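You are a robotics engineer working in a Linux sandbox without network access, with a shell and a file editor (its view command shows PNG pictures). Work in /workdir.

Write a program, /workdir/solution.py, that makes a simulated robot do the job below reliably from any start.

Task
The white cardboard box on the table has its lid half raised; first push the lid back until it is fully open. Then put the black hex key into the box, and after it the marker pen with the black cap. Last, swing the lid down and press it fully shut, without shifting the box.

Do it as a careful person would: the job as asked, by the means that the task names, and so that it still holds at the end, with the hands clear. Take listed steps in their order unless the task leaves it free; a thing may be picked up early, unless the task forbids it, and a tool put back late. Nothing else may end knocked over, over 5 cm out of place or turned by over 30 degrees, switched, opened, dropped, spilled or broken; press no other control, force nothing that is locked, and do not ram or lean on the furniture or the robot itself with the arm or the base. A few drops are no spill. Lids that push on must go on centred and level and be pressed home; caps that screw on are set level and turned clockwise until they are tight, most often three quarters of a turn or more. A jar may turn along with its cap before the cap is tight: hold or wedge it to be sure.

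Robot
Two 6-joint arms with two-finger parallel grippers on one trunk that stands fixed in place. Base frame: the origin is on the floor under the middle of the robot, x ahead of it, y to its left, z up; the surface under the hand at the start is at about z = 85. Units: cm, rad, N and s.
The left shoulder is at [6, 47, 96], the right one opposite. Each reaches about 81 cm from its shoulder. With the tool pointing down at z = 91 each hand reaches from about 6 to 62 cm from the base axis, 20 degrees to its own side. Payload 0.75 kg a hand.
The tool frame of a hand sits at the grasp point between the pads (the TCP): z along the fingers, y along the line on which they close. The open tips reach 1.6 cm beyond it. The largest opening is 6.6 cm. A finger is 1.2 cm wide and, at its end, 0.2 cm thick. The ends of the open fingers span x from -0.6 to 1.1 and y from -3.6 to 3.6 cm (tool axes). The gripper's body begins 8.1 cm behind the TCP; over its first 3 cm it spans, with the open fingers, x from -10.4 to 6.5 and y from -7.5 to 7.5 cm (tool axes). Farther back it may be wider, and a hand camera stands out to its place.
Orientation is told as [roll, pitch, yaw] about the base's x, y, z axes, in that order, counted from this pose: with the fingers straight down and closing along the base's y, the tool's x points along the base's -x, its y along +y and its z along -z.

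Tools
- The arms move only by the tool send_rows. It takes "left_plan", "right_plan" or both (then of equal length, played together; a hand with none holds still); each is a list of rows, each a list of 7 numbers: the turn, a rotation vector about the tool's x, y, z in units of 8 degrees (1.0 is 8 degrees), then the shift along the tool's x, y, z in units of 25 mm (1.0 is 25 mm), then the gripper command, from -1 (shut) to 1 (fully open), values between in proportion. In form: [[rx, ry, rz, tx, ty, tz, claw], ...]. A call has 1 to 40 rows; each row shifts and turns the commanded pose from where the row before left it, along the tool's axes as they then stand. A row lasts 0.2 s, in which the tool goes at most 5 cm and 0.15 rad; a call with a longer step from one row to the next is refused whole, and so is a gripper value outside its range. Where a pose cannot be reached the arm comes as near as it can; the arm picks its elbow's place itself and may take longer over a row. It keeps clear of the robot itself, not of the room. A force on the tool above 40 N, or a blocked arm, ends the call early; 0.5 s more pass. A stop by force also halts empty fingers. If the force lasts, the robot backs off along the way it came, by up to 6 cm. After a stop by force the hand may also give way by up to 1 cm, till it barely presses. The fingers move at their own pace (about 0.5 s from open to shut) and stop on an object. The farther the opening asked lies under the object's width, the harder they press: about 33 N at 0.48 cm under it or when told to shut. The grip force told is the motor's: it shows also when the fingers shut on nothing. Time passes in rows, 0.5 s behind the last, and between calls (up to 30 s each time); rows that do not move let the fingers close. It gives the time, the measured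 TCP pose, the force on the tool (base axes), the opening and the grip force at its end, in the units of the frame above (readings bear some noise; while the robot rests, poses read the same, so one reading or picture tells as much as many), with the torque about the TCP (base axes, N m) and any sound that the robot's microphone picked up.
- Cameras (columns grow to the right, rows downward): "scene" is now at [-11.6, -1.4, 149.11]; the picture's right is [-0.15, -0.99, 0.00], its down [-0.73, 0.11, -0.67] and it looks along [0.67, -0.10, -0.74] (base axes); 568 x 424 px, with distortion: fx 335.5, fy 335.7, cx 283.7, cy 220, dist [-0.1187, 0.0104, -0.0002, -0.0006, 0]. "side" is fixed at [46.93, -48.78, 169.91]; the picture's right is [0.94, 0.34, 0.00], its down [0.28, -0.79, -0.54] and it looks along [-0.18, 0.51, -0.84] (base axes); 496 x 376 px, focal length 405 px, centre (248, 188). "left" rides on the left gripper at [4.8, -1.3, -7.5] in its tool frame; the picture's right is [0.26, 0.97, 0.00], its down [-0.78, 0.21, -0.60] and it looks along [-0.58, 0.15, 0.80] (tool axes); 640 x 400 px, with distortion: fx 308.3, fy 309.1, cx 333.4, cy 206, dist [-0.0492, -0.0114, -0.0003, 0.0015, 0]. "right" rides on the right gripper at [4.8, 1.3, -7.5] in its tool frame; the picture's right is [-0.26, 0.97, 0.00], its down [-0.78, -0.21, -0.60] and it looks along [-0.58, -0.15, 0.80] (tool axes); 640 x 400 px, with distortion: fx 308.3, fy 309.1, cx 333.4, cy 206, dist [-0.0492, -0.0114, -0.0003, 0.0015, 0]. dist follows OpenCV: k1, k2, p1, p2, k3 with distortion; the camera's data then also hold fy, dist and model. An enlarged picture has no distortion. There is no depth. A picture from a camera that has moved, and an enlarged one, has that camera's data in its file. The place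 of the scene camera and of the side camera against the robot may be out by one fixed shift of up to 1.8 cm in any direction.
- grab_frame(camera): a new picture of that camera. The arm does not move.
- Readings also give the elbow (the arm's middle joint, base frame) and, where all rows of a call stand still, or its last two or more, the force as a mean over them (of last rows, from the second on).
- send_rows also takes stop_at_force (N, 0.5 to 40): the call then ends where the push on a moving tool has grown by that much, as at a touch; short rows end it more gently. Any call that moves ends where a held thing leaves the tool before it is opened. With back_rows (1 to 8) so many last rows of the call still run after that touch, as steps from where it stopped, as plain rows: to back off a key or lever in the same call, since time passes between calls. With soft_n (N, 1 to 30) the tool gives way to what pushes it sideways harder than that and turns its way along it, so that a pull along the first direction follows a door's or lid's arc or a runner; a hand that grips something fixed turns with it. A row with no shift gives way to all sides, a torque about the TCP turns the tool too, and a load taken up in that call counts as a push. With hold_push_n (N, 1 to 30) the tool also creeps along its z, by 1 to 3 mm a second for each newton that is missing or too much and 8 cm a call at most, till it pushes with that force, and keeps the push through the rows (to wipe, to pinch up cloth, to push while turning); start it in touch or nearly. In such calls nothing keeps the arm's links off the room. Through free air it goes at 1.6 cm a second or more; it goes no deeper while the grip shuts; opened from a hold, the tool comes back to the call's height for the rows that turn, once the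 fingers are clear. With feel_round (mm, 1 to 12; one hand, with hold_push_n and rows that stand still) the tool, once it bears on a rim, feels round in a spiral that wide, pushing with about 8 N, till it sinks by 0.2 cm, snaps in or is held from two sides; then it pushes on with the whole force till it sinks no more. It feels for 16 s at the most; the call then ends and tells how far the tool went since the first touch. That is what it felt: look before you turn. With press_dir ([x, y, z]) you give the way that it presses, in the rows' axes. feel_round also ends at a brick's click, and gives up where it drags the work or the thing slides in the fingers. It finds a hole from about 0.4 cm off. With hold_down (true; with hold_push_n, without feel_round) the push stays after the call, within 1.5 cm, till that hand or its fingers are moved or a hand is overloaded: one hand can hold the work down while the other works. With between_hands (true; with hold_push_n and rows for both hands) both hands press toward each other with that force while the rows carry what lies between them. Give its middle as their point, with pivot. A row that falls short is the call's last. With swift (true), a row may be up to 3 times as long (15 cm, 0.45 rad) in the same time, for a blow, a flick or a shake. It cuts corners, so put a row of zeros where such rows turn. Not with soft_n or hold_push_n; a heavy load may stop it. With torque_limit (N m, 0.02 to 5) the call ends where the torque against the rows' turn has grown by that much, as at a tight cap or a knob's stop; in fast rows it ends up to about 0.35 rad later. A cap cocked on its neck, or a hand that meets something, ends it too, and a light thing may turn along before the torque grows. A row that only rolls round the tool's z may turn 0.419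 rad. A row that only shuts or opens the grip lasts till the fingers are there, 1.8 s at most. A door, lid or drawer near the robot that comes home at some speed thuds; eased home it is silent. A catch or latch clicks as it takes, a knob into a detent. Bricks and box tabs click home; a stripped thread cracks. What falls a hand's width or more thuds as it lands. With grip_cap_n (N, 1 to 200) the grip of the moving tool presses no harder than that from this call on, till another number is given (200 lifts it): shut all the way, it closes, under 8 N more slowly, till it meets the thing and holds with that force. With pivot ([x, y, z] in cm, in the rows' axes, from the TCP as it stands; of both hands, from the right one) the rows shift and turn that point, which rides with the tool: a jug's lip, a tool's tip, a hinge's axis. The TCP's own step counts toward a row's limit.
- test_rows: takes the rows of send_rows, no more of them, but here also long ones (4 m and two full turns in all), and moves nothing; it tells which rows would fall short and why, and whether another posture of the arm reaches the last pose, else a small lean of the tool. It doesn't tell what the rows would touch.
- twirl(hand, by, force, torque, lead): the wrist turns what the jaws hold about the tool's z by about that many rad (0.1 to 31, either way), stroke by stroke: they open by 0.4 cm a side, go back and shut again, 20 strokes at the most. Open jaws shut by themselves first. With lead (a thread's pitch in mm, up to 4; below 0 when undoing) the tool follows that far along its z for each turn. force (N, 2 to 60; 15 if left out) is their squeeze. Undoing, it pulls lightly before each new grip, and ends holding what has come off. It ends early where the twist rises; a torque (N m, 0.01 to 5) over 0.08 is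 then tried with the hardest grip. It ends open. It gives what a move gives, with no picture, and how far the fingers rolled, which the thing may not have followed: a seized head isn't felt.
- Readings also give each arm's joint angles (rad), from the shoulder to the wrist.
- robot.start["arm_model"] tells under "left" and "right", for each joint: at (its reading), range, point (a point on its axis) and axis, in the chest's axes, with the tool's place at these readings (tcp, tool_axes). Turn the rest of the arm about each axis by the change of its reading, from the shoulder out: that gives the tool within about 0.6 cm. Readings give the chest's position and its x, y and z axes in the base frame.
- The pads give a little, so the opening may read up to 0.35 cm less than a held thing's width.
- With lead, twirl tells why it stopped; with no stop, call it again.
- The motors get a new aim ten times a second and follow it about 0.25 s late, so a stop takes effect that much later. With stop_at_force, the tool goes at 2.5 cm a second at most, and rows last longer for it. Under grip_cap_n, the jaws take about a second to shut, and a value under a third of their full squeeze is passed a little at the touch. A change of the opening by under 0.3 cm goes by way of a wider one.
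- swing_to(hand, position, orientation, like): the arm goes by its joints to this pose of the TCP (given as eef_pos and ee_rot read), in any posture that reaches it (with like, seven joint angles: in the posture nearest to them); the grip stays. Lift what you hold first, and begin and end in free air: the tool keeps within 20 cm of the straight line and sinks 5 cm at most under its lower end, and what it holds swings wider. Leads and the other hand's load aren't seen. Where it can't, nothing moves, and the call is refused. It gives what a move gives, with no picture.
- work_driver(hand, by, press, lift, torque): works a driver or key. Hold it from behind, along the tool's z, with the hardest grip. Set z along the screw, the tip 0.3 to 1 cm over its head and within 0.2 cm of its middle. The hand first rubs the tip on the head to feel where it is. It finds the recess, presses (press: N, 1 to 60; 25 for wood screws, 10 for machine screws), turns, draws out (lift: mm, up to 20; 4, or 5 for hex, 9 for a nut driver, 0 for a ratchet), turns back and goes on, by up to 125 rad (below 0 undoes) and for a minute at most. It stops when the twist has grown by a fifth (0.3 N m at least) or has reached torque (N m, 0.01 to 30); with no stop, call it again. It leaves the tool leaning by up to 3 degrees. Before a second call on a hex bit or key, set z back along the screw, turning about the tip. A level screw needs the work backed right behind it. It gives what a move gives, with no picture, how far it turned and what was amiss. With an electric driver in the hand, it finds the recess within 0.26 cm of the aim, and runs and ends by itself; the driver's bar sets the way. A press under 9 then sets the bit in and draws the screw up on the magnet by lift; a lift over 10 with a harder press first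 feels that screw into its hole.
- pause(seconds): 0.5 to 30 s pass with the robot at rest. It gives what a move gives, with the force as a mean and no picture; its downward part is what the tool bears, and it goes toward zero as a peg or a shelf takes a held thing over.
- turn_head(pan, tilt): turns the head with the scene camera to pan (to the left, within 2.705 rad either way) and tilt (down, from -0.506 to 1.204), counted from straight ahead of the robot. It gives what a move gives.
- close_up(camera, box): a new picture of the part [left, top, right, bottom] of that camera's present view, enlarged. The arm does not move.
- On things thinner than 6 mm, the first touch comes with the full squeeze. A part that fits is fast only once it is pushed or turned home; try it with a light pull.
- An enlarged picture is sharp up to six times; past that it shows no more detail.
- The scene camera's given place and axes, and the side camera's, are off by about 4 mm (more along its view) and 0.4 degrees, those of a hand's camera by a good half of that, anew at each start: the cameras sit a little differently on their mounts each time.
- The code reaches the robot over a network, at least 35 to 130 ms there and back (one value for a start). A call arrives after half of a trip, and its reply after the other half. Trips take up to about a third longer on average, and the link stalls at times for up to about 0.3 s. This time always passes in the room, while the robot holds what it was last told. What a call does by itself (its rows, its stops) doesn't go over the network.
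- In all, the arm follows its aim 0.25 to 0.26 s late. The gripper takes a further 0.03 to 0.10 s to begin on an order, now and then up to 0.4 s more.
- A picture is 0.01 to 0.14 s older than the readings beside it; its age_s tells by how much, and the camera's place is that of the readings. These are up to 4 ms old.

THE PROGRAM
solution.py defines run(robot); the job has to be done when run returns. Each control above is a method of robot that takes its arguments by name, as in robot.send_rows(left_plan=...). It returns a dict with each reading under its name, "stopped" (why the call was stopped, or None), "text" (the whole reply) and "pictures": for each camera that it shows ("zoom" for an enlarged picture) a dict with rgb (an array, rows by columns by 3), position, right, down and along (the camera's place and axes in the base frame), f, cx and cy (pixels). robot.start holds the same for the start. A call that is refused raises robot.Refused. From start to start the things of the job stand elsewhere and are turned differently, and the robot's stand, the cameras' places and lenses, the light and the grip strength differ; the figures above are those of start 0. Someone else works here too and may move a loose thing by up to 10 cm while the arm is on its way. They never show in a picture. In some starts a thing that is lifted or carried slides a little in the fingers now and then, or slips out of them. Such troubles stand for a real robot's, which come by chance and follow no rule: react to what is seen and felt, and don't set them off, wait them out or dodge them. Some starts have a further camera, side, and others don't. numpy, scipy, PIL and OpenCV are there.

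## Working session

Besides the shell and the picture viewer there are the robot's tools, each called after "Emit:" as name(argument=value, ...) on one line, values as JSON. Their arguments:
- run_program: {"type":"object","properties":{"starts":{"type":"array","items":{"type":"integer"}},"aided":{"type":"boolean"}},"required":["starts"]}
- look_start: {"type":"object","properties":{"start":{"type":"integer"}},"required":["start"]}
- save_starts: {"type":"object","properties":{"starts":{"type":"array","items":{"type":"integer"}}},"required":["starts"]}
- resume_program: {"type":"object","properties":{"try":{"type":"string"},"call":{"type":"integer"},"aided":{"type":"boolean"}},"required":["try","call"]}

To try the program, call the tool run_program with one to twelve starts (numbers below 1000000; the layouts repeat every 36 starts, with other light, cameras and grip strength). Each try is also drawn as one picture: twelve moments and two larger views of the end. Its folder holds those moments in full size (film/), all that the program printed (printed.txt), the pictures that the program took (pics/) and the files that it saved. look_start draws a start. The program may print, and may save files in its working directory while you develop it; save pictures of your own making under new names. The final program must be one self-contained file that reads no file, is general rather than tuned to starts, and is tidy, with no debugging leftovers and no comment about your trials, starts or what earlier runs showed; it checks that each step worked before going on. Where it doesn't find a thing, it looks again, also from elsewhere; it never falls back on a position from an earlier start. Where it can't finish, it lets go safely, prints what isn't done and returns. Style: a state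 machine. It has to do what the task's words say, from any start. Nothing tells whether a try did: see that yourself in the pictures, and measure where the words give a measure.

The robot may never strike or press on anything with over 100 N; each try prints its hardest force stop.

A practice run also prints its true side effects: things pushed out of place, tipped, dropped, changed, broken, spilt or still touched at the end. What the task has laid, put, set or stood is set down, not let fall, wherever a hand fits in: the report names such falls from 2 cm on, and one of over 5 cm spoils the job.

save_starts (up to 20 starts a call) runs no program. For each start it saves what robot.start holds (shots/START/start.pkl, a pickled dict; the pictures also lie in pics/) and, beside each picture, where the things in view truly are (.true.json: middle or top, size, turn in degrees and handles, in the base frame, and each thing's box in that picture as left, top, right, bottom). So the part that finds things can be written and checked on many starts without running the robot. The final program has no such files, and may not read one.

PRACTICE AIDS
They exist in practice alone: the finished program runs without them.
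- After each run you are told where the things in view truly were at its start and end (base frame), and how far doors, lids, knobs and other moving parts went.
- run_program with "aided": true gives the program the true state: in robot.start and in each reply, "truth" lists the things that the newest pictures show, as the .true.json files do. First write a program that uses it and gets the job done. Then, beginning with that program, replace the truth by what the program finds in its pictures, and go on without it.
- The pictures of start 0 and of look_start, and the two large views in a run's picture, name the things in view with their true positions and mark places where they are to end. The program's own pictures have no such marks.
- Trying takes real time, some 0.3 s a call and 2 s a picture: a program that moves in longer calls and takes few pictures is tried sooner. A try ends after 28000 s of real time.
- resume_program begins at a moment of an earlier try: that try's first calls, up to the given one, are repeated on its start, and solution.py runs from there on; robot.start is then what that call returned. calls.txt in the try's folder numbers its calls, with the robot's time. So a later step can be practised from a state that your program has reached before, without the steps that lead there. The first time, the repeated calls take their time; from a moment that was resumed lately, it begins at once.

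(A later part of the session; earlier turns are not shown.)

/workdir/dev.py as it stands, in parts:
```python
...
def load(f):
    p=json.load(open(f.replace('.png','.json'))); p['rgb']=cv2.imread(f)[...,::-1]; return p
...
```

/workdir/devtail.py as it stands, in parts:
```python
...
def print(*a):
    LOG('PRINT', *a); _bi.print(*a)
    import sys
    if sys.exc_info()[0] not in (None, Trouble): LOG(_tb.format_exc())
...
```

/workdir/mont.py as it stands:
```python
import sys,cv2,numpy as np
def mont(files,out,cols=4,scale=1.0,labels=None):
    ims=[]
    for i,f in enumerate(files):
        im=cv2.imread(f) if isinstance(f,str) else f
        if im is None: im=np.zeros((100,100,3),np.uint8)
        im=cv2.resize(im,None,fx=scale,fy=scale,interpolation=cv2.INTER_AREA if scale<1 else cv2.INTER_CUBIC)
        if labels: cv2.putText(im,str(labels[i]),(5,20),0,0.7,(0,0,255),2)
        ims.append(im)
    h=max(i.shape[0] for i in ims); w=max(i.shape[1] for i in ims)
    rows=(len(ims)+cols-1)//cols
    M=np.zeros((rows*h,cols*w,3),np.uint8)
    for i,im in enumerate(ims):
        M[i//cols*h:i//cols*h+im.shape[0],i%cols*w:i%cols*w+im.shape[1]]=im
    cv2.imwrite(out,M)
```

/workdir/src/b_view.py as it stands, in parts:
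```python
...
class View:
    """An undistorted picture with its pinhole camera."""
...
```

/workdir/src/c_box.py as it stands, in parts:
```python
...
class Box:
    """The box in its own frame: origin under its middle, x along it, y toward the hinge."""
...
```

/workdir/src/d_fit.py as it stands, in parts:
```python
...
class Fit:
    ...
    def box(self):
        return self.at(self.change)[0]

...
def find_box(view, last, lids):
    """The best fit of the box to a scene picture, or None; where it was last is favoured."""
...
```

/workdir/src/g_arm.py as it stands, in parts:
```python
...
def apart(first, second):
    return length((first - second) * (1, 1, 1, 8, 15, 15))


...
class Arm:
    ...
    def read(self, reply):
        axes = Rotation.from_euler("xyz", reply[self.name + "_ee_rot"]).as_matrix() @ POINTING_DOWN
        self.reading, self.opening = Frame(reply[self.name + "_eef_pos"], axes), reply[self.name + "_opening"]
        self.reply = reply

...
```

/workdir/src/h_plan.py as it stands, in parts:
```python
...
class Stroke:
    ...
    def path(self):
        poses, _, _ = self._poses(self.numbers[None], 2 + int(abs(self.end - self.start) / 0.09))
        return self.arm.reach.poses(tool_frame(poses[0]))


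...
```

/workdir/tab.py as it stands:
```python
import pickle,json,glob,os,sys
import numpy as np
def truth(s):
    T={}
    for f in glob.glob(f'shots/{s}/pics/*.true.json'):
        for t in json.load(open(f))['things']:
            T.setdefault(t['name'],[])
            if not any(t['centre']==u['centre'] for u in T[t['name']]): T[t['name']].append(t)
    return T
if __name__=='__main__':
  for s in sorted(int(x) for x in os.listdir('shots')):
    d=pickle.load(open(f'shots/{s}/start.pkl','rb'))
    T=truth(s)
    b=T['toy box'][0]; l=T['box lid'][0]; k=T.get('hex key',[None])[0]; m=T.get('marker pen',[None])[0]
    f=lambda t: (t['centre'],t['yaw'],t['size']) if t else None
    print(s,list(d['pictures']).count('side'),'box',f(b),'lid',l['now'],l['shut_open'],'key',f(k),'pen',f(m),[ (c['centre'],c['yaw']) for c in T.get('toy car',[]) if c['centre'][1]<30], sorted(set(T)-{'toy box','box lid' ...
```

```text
truly, at the start (base frame, cm): box lid middle [50.8, 10.3, 99.7], turned to 74.9 degrees (shut 0.0, open 150.0); hex key middle [32.8, -7.3, 85.2], turned -89.0 degrees; toy box middle [47.1, 11.4, 89.3], turned -106.0 degrees; marker pen middle [34.6, -23.0, 85.9], turned 44.0 degrees; front right wheel middle [52.9, -17.7, 89.7], turned to 0.0 degrees (shut 0.0, open 360.0); front left wheel middle [37.3, 37.5, 87.8], turned to 0.1 degrees (shut 0.0, open 360.0); car roof middle [43.2, 41.1, 93.3], turned -90.0 degrees; car roof middle [59.7, -14.4, 94.1], turned -35.0 degrees; toy car middle [58.7, -15.8, 91.5], turned -35.0 degrees; toy car middle [41.9, 41.2, 90.4], turned -90.0 degrees; rear left wheel middle [47.2, 37.4, 89.4], turned to 0.1 degrees (shut 0.0, open 360.0); rear right wheel middle [58.6, -9.5, 89.7], turned to 0.0 degrees (shut 0.0,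 open 360.0); front left wheel middle [53.5, 37.5, 90.5], turned to 0.3 degrees (shut 0.0, open 360.0)
truly, at the end (base frame, cm): box lid middle [46.4, 11.6, 93.6], turned to -0.0 degrees (shut 0.0, open 150.0); hex key middle [48.2, 10.9, 85.6], turned -118.0 degrees; toy box middle [47.0, 11.4, 89.3], turned -107.0 degrees; marker pen middle [47.1, 11.5, 86.8], turned 78.0 degrees; car roof middle [40.4, 54.9, 93.3], turned -91.0 degrees; car roof middle [43.2, 41.1, 93.3], turned -90.0 degrees; roof screw middle [43.8, 41.1, 93.5], turned -90.0 degrees; front left wheel middle [34.4, 51.3, 87.8], turned to 0.1 degrees (shut 0.0, open 360.0); toy car middle [39.1, 54.9, 90.4], turned -91.0 degrees; toy car middle [41.9, 41.2, 90.4], turned -90.0 degrees; front left wheel middle [37.3, 37.5, 87.8], turned to 0.1 degrees (shut 0.0, open 360.0); rear left wheel middle [44.3, 51.2, 89.4], turned to 0.1 degrees (shut 0.0, open 360.0); rear left wheel middle [47.2, 37.4, 89.4], turned to 0.1 degrees (shut 0.0, open 360.0); front left wheel middle [50.6, 51.1, 90.5], turned to 0.3 degrees (shut 0.0, open 360.0); bonnet screw middle [54.6, 41.2, 93.3], turned -90.0 degrees; car roof middle [56.5, 54.7, 95.9], turned -91.0 degrees
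truly, parts that move: box lid turns from 0 (shut) to 150 (open) degrees: 74.9 at the start, -0 to 150 on the way, -0 at the end; front right wheel turns from 0 (shut) to 360 (open) degrees: 0 at the start, 0 to 0 on the way, 0 at the end; front left wheel turns from 0 (shut) to 360 (open) degrees: 0.1 at the start, 0.1 to 0.1 on the way, 0.1 at the end; rear left wheel turns from 0 (shut) to 360 (open) degrees: 0.1 at the start, 0.1 to 0.1 on the way, 0.1 at the end; rear right wheel turns from 0 (shut) to 360 (open) degrees: 0 at the start, 0 to 0 on the way, 0 at the end; front left wheel turns from 0 (shut) to 360 (open) degrees: 0.3 at the start, 0.3 to 0.3 on the way, 0.3 at the end; front left wheel turns from 0 (shut) to 360 (open) degrees: 0.1 at the start, 0.1 to 0.1 on the way, 0.1 at the end; rear left wheel turns from 0 (shut) to 360 (open) degrees: 0.1 at the start, 0.1 to 0.1 on the way, 0.1 at the end
The hex key lies in the box.
The marker pen lies in the box.
Done: key and pen are in the box, its lid is shut.

start 1018: the program ran to its end; ended at 1071 s after 792 calls; force stops 0; side effects: none; picture: runs/047_start1018/film.png
truly, at the start (base frame, cm): box lid middle [51.3, -1.2, 99.7], turned to 74.9 degrees (shut 0.0, open 150.0); hex key middle [44.6, -14.4, 85.2], turned 149.0 degrees; toy box middle [53.3, 2.2, 89.3], turned 149.0 degrees; marker pen middle [41.3, -29.7, 85.9], turned 81.0 degrees; car roof middle [45.4, 49.9, 93.3], turned -91.0 degrees; front left wheel middle [39.4, 46.3, 87.8], turned to 0.1 degrees (shut 0.0, open 360.0); toy car middle [44.1, 49.9, 90.4], turned -91.0 degrees; car roof middle [48.2, 36.1, 93.3], turned -90.0 degrees; front right wheel middle [42.3, 39.9, 87.8], turned to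 0.1 degrees (shut 0.0, open 360.0); rear left wheel middle [49.3, 46.2, 89.4], turned to 0.1 degrees (shut 0.0, open 360.0); toy car middle [46.9, 36.1, 90.4], turned -90.0 degrees; front left wheel middle [42.3, 32.5, 87.8], turned to 0.1 degrees (shut 0.0, open 360.0); rear right wheel middle [52.2, 39.8, 89.4], turned to 0.1 degrees (shut 0.0, open 360.0); front left wheel middle [55.6, 46.1, 90.5], turned to 0.3 degrees (shut 0.0, open 360.0); car roof middle [61.5, 49.7, 95.9], turned -91.0 degrees; rear left wheel middle [52.2, 32.4, 89.4], turned to 0.1 degrees (shut 0.0, open 360.0)
truly, at the end (base frame, cm): box lid middle [53.5, 2.5, 93.6], turned to -0.0 degrees (shut 0.0, open 150.0); hex key middle [51.3, 2.8, 85.6], turned 151.0 degrees; toy box middle [53.2, 2.0, 89.3], turned 151.0 degrees; marker pen middle [52.6, 2.7, 86.5], turned -33.0 degrees; car roof middle [45.4, 49.9, 93.3], turned -91.0 degrees; front left wheel middle [39.4, 46.3, 87.8], turned to 0.1 degrees (shut 0.0, open 360.0); toy car middle [44.1, 49.9, 90.4], turned -91.0 degrees; car roof middle [48.2, 36.1, 93.3], turned -90.0 degrees; rear left wheel middle [49.3, 46.2, 89.4], turned to 0.1 degrees (shut 0.0, open 360.0); toy car middle [46.9, 36.1, 90.4], turned -90.0 degrees; front left wheel middle [42.3, 32.5, 87.8], turned to 0.1 degrees (shut 0.0, open 360.0); front left wheel middle [55.6, 46.1, 90.5], turned to 0.3 degrees (shut 0.0, open 360.0); car roof middle [61.5, 49.7, 95.9], turned -91.0 degrees; rear left wheel middle [52.2, 32.4, 89.4], turned to 0.1 degrees (shut 0.0, open 360.0); toy car middle [60.2, 49.7, 93.0], turned -91.0 degrees; front left wheel middle [58.5, 32.5, 90.5], turned to 0.3 degrees (shut 0.0, open 360.0)
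truly, parts that move: box lid turns from 0 (shut) to 150 (open) degrees: 74.9 at the start, -0 to 150 on the way, -0 at the end; front left wheel turns from 0 (shut) to 360 (open) degrees: 0.1 at the start, 0.1 to 0.1 on the way, 0.1 at the end; front right wheel turns from 0 (shut) to 360 (open) degrees: 0.1 at the start, 0 to 0.1 on the way, 0 at the end; rear left wheel turns from 0 (shut) to 360 (open) degrees: 0.1 at the start, 0.1 to 0.1 on the way, 0.1 at the end; front left wheel turns from 0 (shut) to 360 (open) degrees: 0.1 at the start, 0.1 to 0.1 on the way, 0.1 at the end; rear right wheel turns from 0 (shut) to 360 (open) degrees: 0.1 at the start, 0 to 0.1 on the way, 0 at the end; front left wheel turns from 0 (shut) to 360 (open) degrees: 0.3 at the start, 0.3 to 0.3 on the way, 0.3 at the end; rear left wheel turns from 0 (shut) to 360 (open) degrees: 0.1 at the start, 0.1 to 0.1 on the way, 0.1 at the end
The hex key lies in the box.
FETCH: the marker pen is no longer under the hand
The marker pen lies in the box.
Done: key and pen are in the box, its lid is shut.

start 1019: the program ran to its end; ended at 1747 s after 1195 calls; force stops 0; side effects: none; picture: runs/047_start1019/film.png
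truly, at the start (base frame, cm): box lid middle [53.0, 6.6, 99.7], turned to 74.9 degrees (shut 0.0, open 150.0); hex key middle [51.9, -28.1, 85.2], turned 1.0 degrees; toy box middle [54.9, 10.0, 89.3], turned 151.0 degrees; marker pen middle [49.1, -33.6, 85.9], turned -172.0 degrees; front left wheel middle [47.3, 32.5, 87.8], turned to 0.1 degrees (shut 0.0, open 360.0); car roof middle [53.2, 36.1, 93.3], turned -90.0 degrees; toy car middle [51.9, 36.2, 90.4], turned -90.0 degrees
truly, at the end (base frame, cm): box lid middle [55.1, 10.6, 93.6], turned to -0.0 degrees (shut 0.0, open 150.0); hex key middle [54.5, 10.8, 85.6], turned -32.0 degrees; toy box middle [54.8, 10.1, 89.3], turned 151.0 degrees; marker pen middle [54.1, 11.0, 86.5], turned 150.0 degrees; car roof middle [50.4, 49.9, 93.3], turned -91.0 degrees; front left wheel middle [44.4, 46.3, 87.8], turned to 0.1 degrees (shut 0.0, open 360.0); toy car middle [49.1, 49.9, 90.4], turned -91.0 degrees; car roof middle [53.2, 36.1, 93.3], turned -90.0 degrees; rear left wheel middle [54.3, 46.2, 89.4], turned to 0.1 degrees (shut 0.0, open 360.0); front left wheel middle [47.3, 32.5, 87.8], turned to 0.1 degrees (shut 0.0, open 360.0); toy car middle [51.9, 36.2, 90.4], turned -90.0 degrees; front left wheel middle [60.6, 46.1, 90.5], turned to 0.3 degrees (shut 0.0, open 360.0); rear left wheel middle [57.2, 32.4, 89.4], turned to 0.1 degrees (shut 0.0, open 360.0); car roof middle [66.5, 49.7, 95.9], turned -91.0 degrees; toy car middle [65.2, 49.7, 93.0], turned -91.0 degrees; bonnet screw middle [64.6, 36.2, 93.3], turned -90.0 degrees
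truly, parts that move: box lid turns from 0 (shut) to 150 (open) degrees: 74.9 at the start, -0 to 150 on the way, -0 at the end; front left wheel turns from 0 (shut) to 360 (open) degrees: 0.1 at the start, 0 to 0.1 on the way, 0.1 at the end; front left wheel turns from 0 (shut) to 360 (open) degrees: 0.1 at the start, 0.1 to 0.1 on the way, 0.1 at the end; rear left wheel turns from 0 (shut) to 360 (open) degrees: 0.1 at the start, 0 to 0.1 on the way, 0.1 at the end; front left wheel turns from 0 (shut) to 360 (open) degrees: 0.1 at the start, 0.1 to 0.1 on the way, 0.1 at the end; rear left wheel turns from 0 (shut) to 360 (open) degrees: 0.1 at the start, 0.1 to 0.1 on the way, 0.1 at the end; rear left wheel turns from 0 (shut) to 360 (open) degrees: 0.1 at the start, 0.1 to 0.1 on the way, 0.1 at the end; front left wheel turns from 0 (shut) to 360 (open) degrees: 0.3 at the start, 0.3 to 0.3 on the way, 0.3 at the end
FETCH: the fingers missed the hex key
FETCH: the fingers missed the hex key
FETCH: the left arm: stopped in row 1 (left hand): the held thing left the tool; the commanded pose is now the measured o
The hex key lies in the box.
The marker pen lies in the box.
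Done: key and pen are in the box, its lid is shut.

start 1020: the program ran to its end; ended at 1413 s after 953 calls; force stops 0; side effects: none; picture: runs/047_start1020/film.png
truly, at the start (base frame, cm): box lid middle [48.4, 8.5, 99.7], turned to 74.9 degrees (shut 0.0, open 150.0); hex key middle [54.2, -6.9, 85.2], turned 7.0 degrees; toy box middle [52.3, 8.2, 89.3], turned 86.0 degrees; marker pen middle [54.0, -25.9, 85.9], turned 14.0 degrees; front left wheel middle [47.3, 32.5, 87.8], turned to 0.1 degrees (shut 0.0, open 360.0); car roof middle [53.2, 36.1, 93.3], turned -90.0 degrees; toy car middle [51.9, 36.2, 90.4], turned -90.0 degrees
truly, at the end (base frame, cm): box lid middle [52.2, 8.0, 93.6], turned to -0.0 degrees (shut 0.0, open 150.0); hex key middle [51.6, 8.4, 85.6], turned 79.0 degrees; toy box middle [51.6, 8.0, 89.3], turned 90.0 degrees; marker pen middle [52.1, 9.2, 86.8], turned -89.0 degrees; car roof middle [50.4, 49.9, 93.3], turned -91.0 degrees; front left wheel middle [44.4, 46.3, 87.8], turned to 0.1 degrees (shut 0.0, open 360.0); toy car middle [49.1, 49.9, 90.4], turned -91.0 degrees; car roof middle [53.2, 36.1, 93.3], turned -90.0 degrees; roof screw middle [53.8, 36.1, 93.5], turned -90.0 degrees; rear left wheel middle [54.3, 46.2, 89.4], turned to 0.1 degrees (shut 0.0, open 360.0); front left wheel middle [47.3, 32.5, 87.8], turned to 0.1 degrees (shut 0.0, open 360.0); toy car middle [51.9, 36.2, 90.4], turned -90.0 degrees; front left wheel middle [60.6, 46.1, 90.5], turned to 0.3 degrees (shut 0.0, open 360.0); rear left wheel middle [57.2, 32.4, 89.4], turned to 0.1 degrees (shut 0.0, open 360.0); car roof middle [66.5, 49.7, 95.9], turned -91.0 degrees; toy car middle [65.2, 49.7, 93.0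], turned -91.0 degrees
truly, parts that move: box lid turns from 0 (shut) to 150 (open) degrees: 74.9 at the start, -0 to 150 on the way, -0 at the end; front left wheel turns from 0 (shut) to 360 (open) degrees: 0.1 at the start, 0 to 0.1 on the way, 0.1 at the end; front left wheel turns from 0 (shut) to 360 (open) degrees: 0.1 at the start, 0.1 to 0.1 on the way, 0.1 at the end; rear left wheel turns from 0 (shut) to 360 (open) degrees: 0.1 at the start, 0 to 0.1 on the way, 0.1 at the end; front left wheel turns from 0 (shut) to 360 (open) degrees: 0.1 at the start, 0.1 to 0.1 on the way, 0.1 at the end; rear left wheel turns from 0 (shut) to 360 (open) degrees: 0.1 at the start, 0.1 to 0.1 on the way, 0.1 at the end; rear left wheel turns from 0 (shut) to 360 (open) degrees: 0.1 at the start, 0.1 to 0.1 on the way, 0.1 at the end; front left wheel turns from 0 (shut) to 360 (open) degrees: 0.3 at the start, 0.3 to 0.3 on the way, 0.3 at the end
FETCH: the left arm: stopped in row 1 (left hand): the held thing left the tool; the commanded pose is now the measured o
The hex key lies in the box.
FETCH: the marker pen seems to have been moved
FETCH: the marker pen seems to have been moved
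FETCH: the box seems to have been moved
The marker pen lies in the box.
Done: key and pen are in the box, its lid is shut.

start 1021: the program ran to its end; ended at 778 s after 569 calls; force stops 0; side effects: hex key was let fall 2 cm into its place; picture: runs/047_start1021/film.png
truly, at the start (base frame, cm): box lid middle [41.7, 5.5, 99.7], turned to 74.9 degrees (shut 0.0, open 150.0); hex key middle [45.3, -27.5, 85.2], turned -123.0 degrees; toy box middle [40.3, 9.2, 89.3], turned -160.0 degrees; marker pen middle [34.6, -52.9, 85.9], turned 119.0 degrees; car roof middle [40.4, 49.9, 93.3], turned -91.0 degrees; bonnet screw middle [35.7, 50.0, 90.7], turned -91.0 degrees; toy car middle [39.1, 49.9, 90.4], turned -91.0 degrees; car roof middle [43.2, 36.1, 93.3], turned -90.0 degrees; front left wheel middle [34.4, 46.3, 87.8], turned to 0.1 degrees (shut 0.0, open 360.0); bonnet screw middle [38.5, 36.2, 90.7], turned -90.0 degrees; front right wheel middle [37.3, 39.9, 87.8], turned to 0.1 degrees (shut 0.0, open 360.0); rear left wheel middle [44.3, 46.2, 89.4], turned to 0.1 degrees (shut 0.0, open 360.0); toy car middle [41.9, 36.1, 90.4], turned -90.0 degrees; rear right wheel middle [47.2, 39.8, 89.4], turned to 0.1 degrees (shut 0.0, open 360.0); front left wheel middle [37.3, 32.5, 87.8], turned to 0.1 degrees (shut 0.0, open 360.0); front left wheel middle [50.6, 46.1, 90.5], turned to 0.3 degrees (shut 0.0, open 360.0)
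truly, at the end (base frame, cm): box lid middle [39.9, 10.0, 93.6], turned to -0.0 degrees (shut 0.0, open 150.0); hex key middle [38.2, 9.2, 85.6], turned -128.0 degrees; toy box middle [40.1, 9.4, 89.3], turned -160.0 degrees; marker pen middle [39.4, 9.7, 86.5], turned 37.0 degrees; car roof middle [40.4, 49.9, 93.3], turned -91.0 degrees; roof screw middle [41.0, 49.9, 93.5], turned -91.0 degrees; front left wheel middle [34.4, 46.3, 87.8], turned to 0.1 degrees (shut 0.0, open 360.0); toy car middle [39.1, 49.9, 90.4], turned -91.0 degrees; car roof middle [43.2, 36.1, 93.3], turned -90.0 degrees; bonnet screw middle [38.5, 36.2, 90.7], turned -90.0 degrees; rear left wheel middle [44.3, 46.2, 89.4], turned to 0.1 degrees (shut 0.0, open 360.0); toy car middle [41.9, 36.1, 90.4], turned -90.0 degrees; front left wheel middle [37.3, 32.5, 87.8], turned to 0.1 degrees (shut 0.0, open 360.0); front left wheel middle [50.6, 46.1, 90.5], turned to 0.3 degrees (shut 0.0, open 360.0); car roof middle [56.5, 49.7, 95.9], turned -91.0 degrees; rear left wheel middle [47.2, 32.4, 89.4], turned to 0.1 degrees (shut 0.0, open 360.0)
truly, parts that move: box lid turns from 0 (shut) to 150 (open) degrees: 74.9 at the start, -0 to 150 on the way, -0 at the end; front left wheel turns from 0 (shut) to 360 (open) degrees: 0.1 at the start, 0.1 to 0.1 on the way, 0.1 at the end; front right wheel turns from 0 (shut) to 360 (open) degrees: 0.1 at the start, 0 to 0.1 on the way, 0 at the end; rear left wheel turns from 0 (shut) to 360 (open) degrees: 0.1 at the start, 0.1 to 0.1 on the way, 0.1 at the end; rear right wheel turns from 0 (shut) to 360 (open) degrees: 0.1 at the start, 0 to 0.1 on the way, 0 at the end; front left wheel turns from 0 (shut) to 360 (open) degrees: 0.1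 at the start, 0.1 to 0.1 on the way, 0.1 at the end; front left wheel turns from 0 (shut) to 360 (open) degrees: 0.3 at the start, 0.3 to 0.3 on the way, 0.3 at the end; rear left wheel turns from 0 (shut) to 360 (open) degrees: 0.1 at the start, 0.1 to 0.1 on the way, 0.1 at the end
The hex key lies in the box.
The marker pen lies in the box.
Done: key and pen are in the box, its lid is shut.
```

```bash
cd /workdir; cat > t35.py <<'E'
# box pose in each scene picture of a run (program's own fit), to see when it moved
import sys
exec(open('dev.py').read())
run=sys.argv[1]; b=Box(float(sys.argv[2]),float(sys.argv[3]),np.radians(float(sys.argv[4])),np.radians(75))
last=None; prev=None
fs=sorted(glob.glob(f'runs/{run}/pics/*_scene.png'),key=lambda f:int(os.path.basename(f).split('_')[0]))[1:]
for f in fs[::int(sys.argv[5])]+fs[-1:]:
    v=View(load(f)); fit=find_box(v,b,[b.lid])
    if fit is None or fit.quality<0.68 or fit.box.apart(b)>4: continue
    b=fit.box; line=f"{os.path.basename(f)} {b.origin[:2]} {np.degrees(b.yaw):.1f} lid {np.degrees(b.lid):.0f} q {fit.quality:.2f}"
    if last is None or b.apart(last)>0.3 or abs(b.lid-last.lid)>0.07 or f==fs[-1]:
        print('   (before:',prev,')'); print(line,flush=True); last=b
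    prev=line
E
export OMP_NUM_THREADS=1; nproc
(timeout 500 python t35.py 047_start1015 43.0 13.7 -172 2 > o1.txt &  timeout 500 python t35.py 047_start1020 52.3 8.2 86 2 > o2.txt & timeout 500 python t35.py 047_start1016 51.3 6.4 75 2 > f0.txt & timeout 500 python t35.py 047_start1018 53.3 2.2 149 2 > f1.txt; wait); for f in o1 o2 f0 f1; do echo == $f; cat $f.txt; done
```

```text
1
== o1
   (before: None )
014_scene.png [41.98 12.51] 188.1 lid 75 q 0.73
   (before: 264_scene.png [42.02 12.51] 188.0 lid 75 q 0.75 )
337_scene.png [41.83 12.53] 188.4 lid 151 q 0.76
   (before: 374_scene.png [41.86 12.54] 188.4 lid 151 q 0.74 )
452_scene.png [41.87 12.57] 188.3 lid -1 q 0.77
   (before: 452_scene.png [41.87 12.57] 188.3 lid -1 q 0.77 )
509_scene.png [41.87 12.91] 187.2 lid 153 q 0.74
   (before: 543_scene.png [41.71 12.86] 187.4 lid 153 q 0.72 )
562_scene.png [41.75 12.81] 187.4 lid -2 q 0.71
   (before: 562_scene.png [41.75 12.81] 187.4 lid -2 q 0.71 )
590_scene.png [42.03 12.96] 187.7 lid 153 q 0.70
   (before: 590_scene.png [42.03 12.96] 187.7 lid 153 q 0.70 )
602_scene.png [41.93 12.9 ] 188.1 lid -2 q 0.84
   (before: 602_scene.png [41.93 12.9 ] 188.1 lid -2 q 0.84 )
614_scene.png [41.96 12.92] 187.8 lid 153 q 0.68
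   (before: 620_scene.png [41.93 12.93] 187.8 lid 153 q 0.71 )
650_scene.png [41.99 13.29] 186.7 lid 153 q 0.77
   (before: 654_scene.png [41.94 13.28] 186.5 lid 152 q 0.73 )
673_scene.png [41.49 13.11] 186.4 lid 0 q 0.75
   (before: 673_scene.png [41.49 13.11] 186.4 lid 0 q 0.75 )
681_scene.png [41.85 13.29] 186.6 lid 152 q 0.70
   (before: 686_scene.png [41.97 13.28] 186.6 lid 152 q 0.74 )
752_scene.png [41.76 13.34] 187.2 lid 7 q 0.71
   (before: 762_scene.png [41.76 13.33] 187.0 lid 7 q 0.72 )
792_scene.png [41.56 13.46] 187.4 lid 2 q 0.71
   (before: 800_scene.png [41.58 13.46] 187.4 lid 2 q 0.73 )
829_scene.png [41.31 13.71] 187.7 lid 1 q 0.70
   (before: 829_scene.png [41.31 13.71] 187.7 lid 1 q 0.70 )
829_scene.png [41.29 13.73] 187.7 lid 1 q 0.70
== o2
   (before: None )
144_scene.png [50.39  7.33] 89.6 lid 150 q 0.80
   (before: 652_scene.png [50.36  7.34] 89.6 lid 150 q 0.80 )
656_scene.png [50.47  7.37] 89.4 lid 158 q 0.77
   (before: 662_scene.png [50.41  7.35] 89.6 lid 158 q 0.79 )
666_scene.png [50.37  7.33] 89.8 lid 150 q 0.83
   (before: 706_scene.png [50.35  7.33] 89.6 lid 150 q 0.79 )
710_scene.png [50.44  7.38] 89.5 lid 158 q 0.77
   (before: 710_scene.png [50.44  7.38] 89.5 lid 158 q 0.77 )
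716_scene.png [50.39  7.29] 89.5 lid 150 q 0.81
   (before: 870_scene.png [50.41  7.32] 89.6 lid 150 q 0.78 )
942_scene.png [50.43  7.28] 89.8 lid 7 q 0.81
   (before: 946_scene.png [50.47  7.26] 89.9 lid 6 q 0.80 )
977_scene.png [50.3   7.38] 89.9 lid 1 q 0.75
   (before: 977_scene.png [50.3   7.38] 89.9 lid 1 q 0.75 )
977_scene.png [50.29  7.38] 89.9 lid 1 q 0.75
== f0
   (before: None )
014_scene.png [51.19  7.49] 74.8 lid 74 q 0.79
   (before: 047_scene.png [51.19  7.45] 74.8 lid 75 q 0.78 )
141_scene.png [51.15  7.52] 74.7 lid 151 q 0.83
   (before: 259_scene.png [51.13  7.5 ] 74.6 lid 151 q 0.83 )
279_scene.png [51.12  7.35] 74.5 lid -0 q 0.80
   (before: 301_scene.png [51.2   7.33] 74.4 lid -1 q 0.69 )
313_scene.png [51.13  7.49] 74.6 lid 150 q 0.75
   (before: 476_scene.png [51.13  7.51] 74.7 lid 151 q 0.86 )
483_scene.png [51.41  7.49] 74.5 lid -1 q 0.70
   (before: 483_scene.png [51.41  7.49] 74.5 lid -1 q 0.70 )
491_scene.png [51.23  7.57] 74.8 lid 151 q 0.71
   (before: 539_scene.png [51.15  7.51] 74.6 lid 151 q 0.83 )
573_scene.png [51.   7.6] 75.3 lid 151 q 0.82
   (before: 608_scene.png [50.98  7.62] 75.4 lid 151 q 0.82 )
677_scene.png [50.94  7.55] 76.0 lid 6 q 0.85
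   (before: 690_scene.png [50.93  7.56] 76.1 lid 7 q 0.83 )
718_scene.png [50.66  7.72] 75.9 lid 2 q 0.84
== f1
   (before: None )
008_scene.png [53.08  0.66] 148.8 lid 74 q 0.78
   (before: 171_scene.png [53.12  0.67] 148.8 lid 74 q 0.78 )
244_scene.png [53.2   0.23] 151.6 lid 150 q 0.80
   (before: 696_scene.png [53.37  0.2 ] 151.4 lid 151 q 0.80 )
772_scene.png [53.25  0.17] 151.0 lid 7 q 0.84
   (before: 782_scene.png [53.25  0.18] 151.1 lid 7 q 0.85 )
812_scene.png [53.02  0.53] 151.3 lid 1 q 0.85
   (before: 812_scene.png [53.02  0.53] 151.3 lid 1 q 0.85 )
812_scene.png [53.02  0.53] 151.3 lid 1 q 0.85
```

View /workdir/runs/047_start1015/film.png

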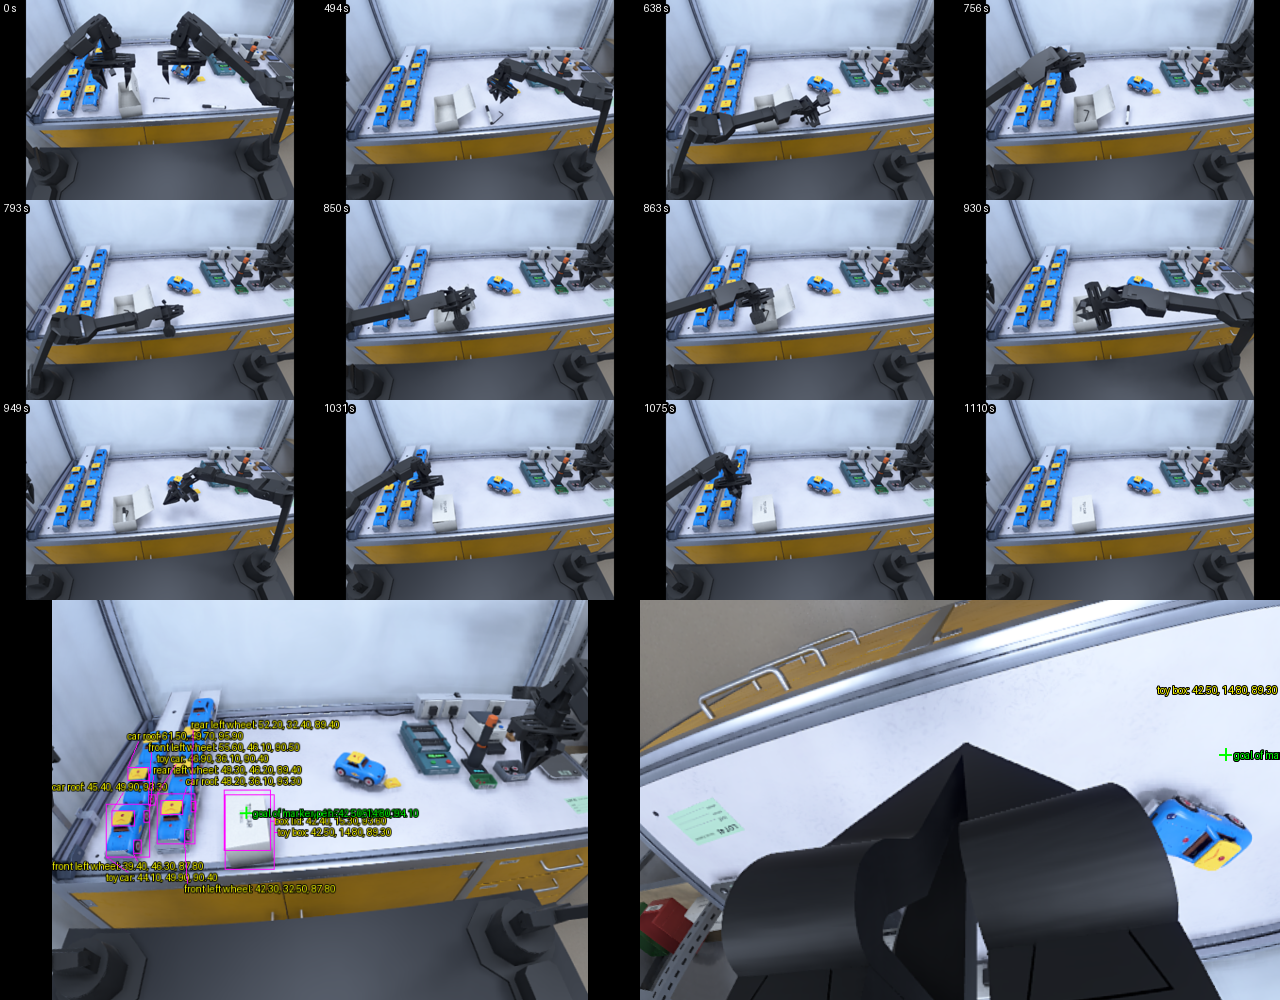

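```bash
cd /workdir; cmp solution.py old/solution_046.py && cmp solution.py runs/047_start1021/solution.py && echo "solution.py is the tested clean build"; sed -n '/^7[4-9][0-9] \|^8[0-9][0-9] /p' runs/047_start1015/calls.txt | awk '{print $1,$2,$4}' | tr '\n' ';'
```

```text
solution.py is the tested clean build
740 1028.8 grab_frame;741 1031.3 send_rows;742 1031.4 grab_frame;743 1033.7 send_rows;744 1034.8 send_rows;745 1035.8 send_rows;746 1036.8 send_rows;747 1037.5 send_rows;748 1038.3 send_rows;749 1039.0 send_rows;750 1039.8 send_rows;751 1040.6 send_rows;752 1041.3 send_rows;753 1042.1 send_rows;754 1042.9 send_rows;755 1043.8 send_rows;756 1044.6 send_rows;757 1047.6 send_rows;758 1048.5 send_rows;759 1049.7 send_rows;760 1050.7 send_rows;761 1051.8 send_rows;762 1053.3 send_rows;763 1054.1 send_rows;764 1056.1 send_rows;765 1057.7 send_rows;766 1059.2 send_rows;767 1060.8 send_rows;768 1061.8 send_rows;769 1063.3 send_rows;770 1063.4 grab_frame;771 1064.6 close_up;772 1068.2 send_rows;773 1069.6 send_rows;774 1070.8 send_rows;775 1072.3 send_rows;776 1072.4 grab_frame;777 1075.0 send_rows;778 1075.1 grab_frame;779 1077.8 send_rows;780 1077.9 grab_frame;781 1080.1 send_rows;782 1081.3 send_rows;783 1082.3 send_rows;784 1083.2 send_rows;785 1084.0 send_rows;786 1084.8 send_rows;787 1085.5 send_rows;788 1086.3 send_rows;789 1087.1 send_rows;790 1087.8 send_rows;791 1088.6 send_rows;792 1089.4 send_rows;793 1090.1 send_rows;794 1090.9 send_rows;795 1093.9 send_rows;796 1094.8 send_rows;797 1096.2 send_rows;798 1097.4 send_rows;799 1098.5 send_rows;800 1099.9 send_rows;801 1101.1 send_rows;802 1103.0 send_rows;803 1104.6 send_rows;804 1105.9 send_rows;805 1107.5 send_rows;806 1108.9 send_rows;807 1108.9 grab_frame;808 1110.2 close_up;
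```

```bash
cd /workdir; ls runs/047_start1021/film | tail -4; python - <<'E'
import cv2,glob,numpy as np
ims=[]
for d in sorted(glob.glob('runs/04[67]_start10*')):
    im=cv2.imread(d+'/film.png')[400:600,986:1254][30:170]
    im=cv2.resize(im,None,fx=1.4,fy=1.4,interpolation=cv2.INTER_CUBIC); cv2.putText(im,d[-4:],(4,18),0,.6,(0,0,255),2); ims.append(im)
ims+=[np.zeros_like(ims[0])]*(24-len(ims))
cv2.imwrite('v/ends.png',np.vstack([np.hstack(ims[i:i+4]) for i in range(0,24,4)]))
# start: box x,y,yaw at start; at end; key x,y; pen x,y
T={1000:(45.3,8.8,56,45.2,9.5,53,45.3,10,45.1,9.9),1001:(47.7,17.6,166,47.6,17.6,166,49.7,18.3,47.8,15.9),1002:(41.8,12,-95,41.8,12,-95,41.7,10.8,42.1,11.6),
1003:(50.9,-3.5,79,50.7,-3.6,79,49.9,-5.7,51.6,-4.3),1004:(44.3,.9,-68,44.1,1,-68,46.9,.5,44.1,.7),1005:(51.1,9.2,-39,51,9.3,-39,51.3,9.1,50.7,9.4),
1006:(49.6,5.7,12,49.5,5.8,12,47.3,4.2,48.4,4.3),1007:(31.5,25.4,109,31.3,25.7,109,31.7,26.2,31,25.5),1008:(43.9,7.6,-108,43.8,7.6,-108,44.1,4.3,44.8,6.6),
1009:(52.4,13,0,52.2,13.1,0,51.2,12.8,51.5,11.6),1010:(52.1,17.8,-152,52,17.9,-152,53.5,17.7,52.3,18),1011:(42.9,9.4,131,42.9,9.8,130,44.6,10.2,38.7,8.1),
1012:(47.9,5.5,-36,47.9,5.5,-36,47.7,7.4,47.9,6.2),1013:(54.4,19,156,54.2,19.3,155,54.4,20.6,54.6,19.6),1014:(41.3,6.2,-92,41.1,6.4,-92,42.9,4.5,42.9,5.6),
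1015:(43,13.7,-172,42.5,14.8,-173,43.1,16.1,41.9,15.2),1016:(51.3,6.4,75,50.8,6.7,76,52.5,9,51.6,7.8),1017:(47.1,11.4,-106,47,11.4,-107,48.2,10.9,47.1,11.5),
1018:(53.3,2.2,149,53.2,2,151,51.3,2.8,52.6,2.7),1019:(54.9,10,151,54.8,10.1,151,54.5,10.8,54.1,11),1020:(52.3,8.2,86,51.6,8,90,51.6,8.4,52.1,9.2),1021:(40.3,9.2,-160,40.1,9.4,-160,38.2,9.2,39.4,9.7)}
S=[]
for s,t in T.items():
    c,n=np.cos(np.radians(t[5])),np.sin(np.radians(t[5])); R=np.array([[c,n],[-n,c]])
    k,p=R@(np.array(t[6:8])-t[3:5]),R@(np.array(t[8:])-t[3:5]); sh=np.hypot(t[3]-t[0],t[4]-t[1]); S.append(sh)
    print(s,f'shift {sh:.1f} turn {t[5]-t[2]}','inside',bool((abs(k)<(9.5,5.4)).all() and (abs(p)<(9.5,5.4)).all()))
print('median',np.median(S))
E
grep -c . solution.py
```

```text
08_646s.png
09_660s.png
10_738s.png
11_778s.png
1000 shift 0.7 turn -3 inside True
1001 shift 0.1 turn 0 inside True
1002 shift 0.0 turn 0 inside True
1003 shift 0.2 turn 0 inside True
1004 shift 0.2 turn 0 inside True
1005 shift 0.1 turn 0 inside True
1006 shift 0.1 turn 0 inside True
1007 shift 0.4 turn 0 inside True
1008 shift 0.1 turn 0 inside True
1009 shift 0.2 turn 0 inside True
1010 shift 0.1 turn 0 inside True
1011 shift 0.4 turn -1 inside True
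1012 shift 0.0 turn 0 inside True
1013 shift 0.4 turn -1 inside True
1014 shift 0.3 turn 0 inside True
1015 shift 1.2 turn -1 inside True
1016 shift 0.6 turn 1 inside True
1017 shift 0.1 turn -1 inside True
1018 shift 0.2 turn 2 inside True
1019 shift 0.1 turn 0 inside True
1020 shift 0.7 turn 4 inside True
1021 shift 0.3 turn 0 inside True
median 0.22360679774997516
1687
```

View /workdir/v/ends.png

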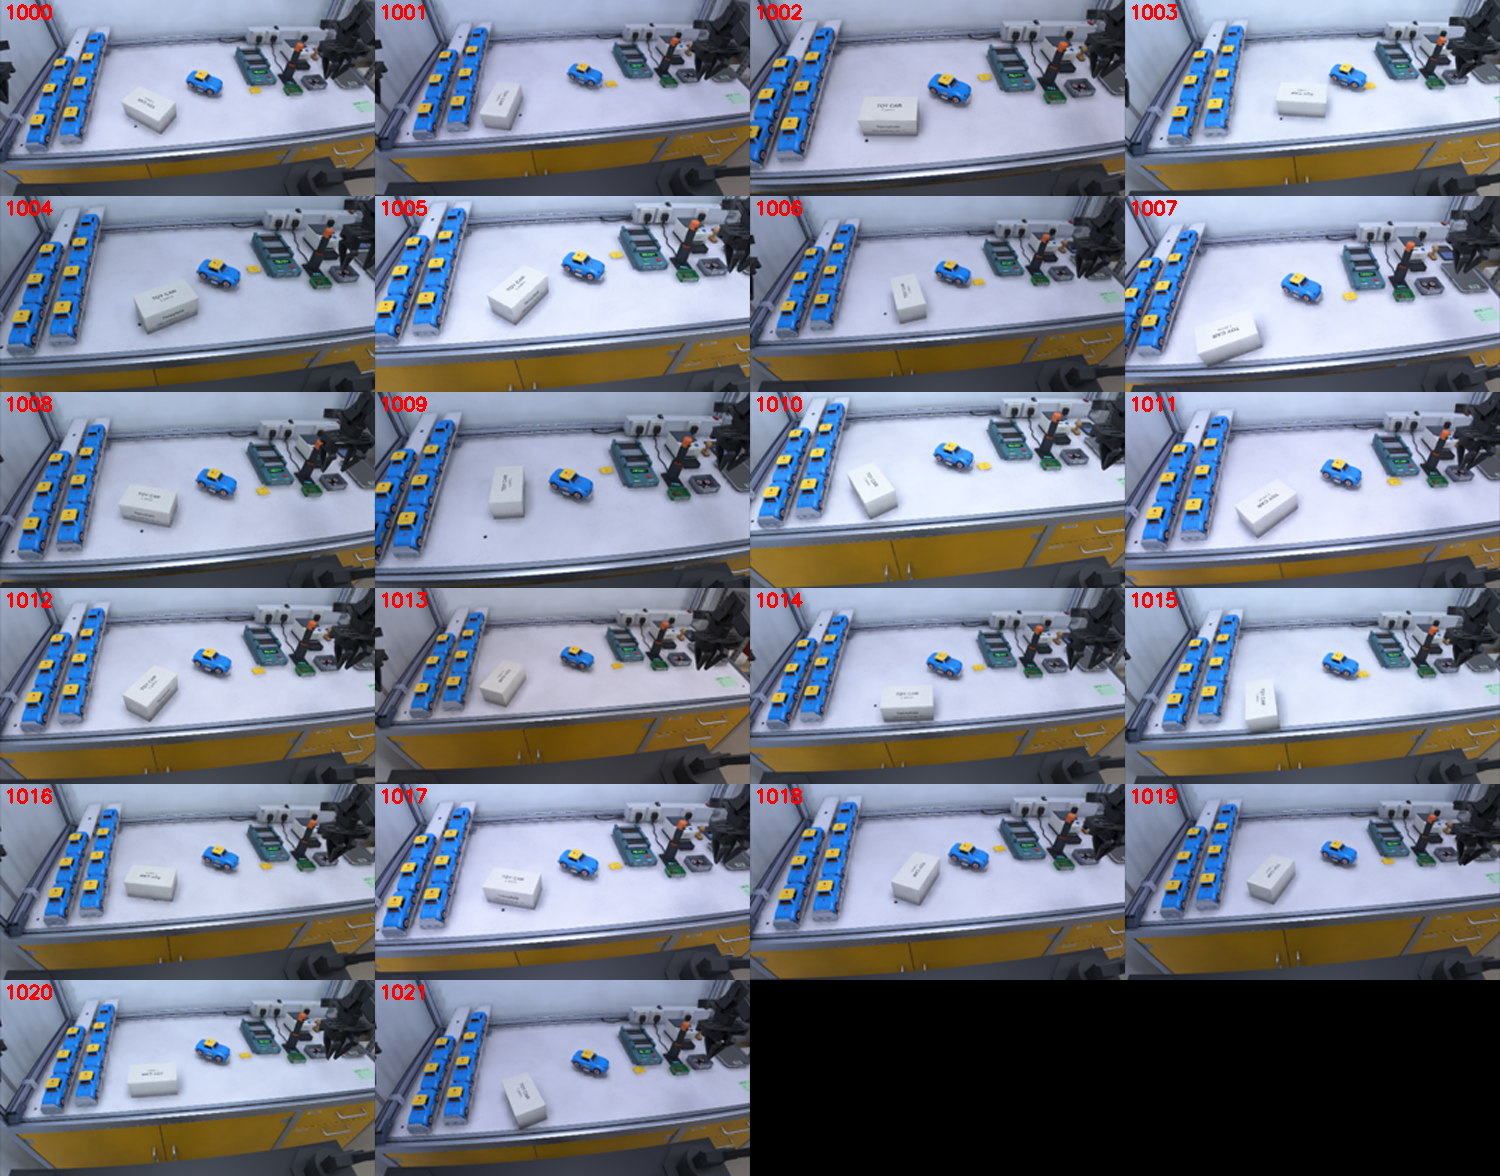

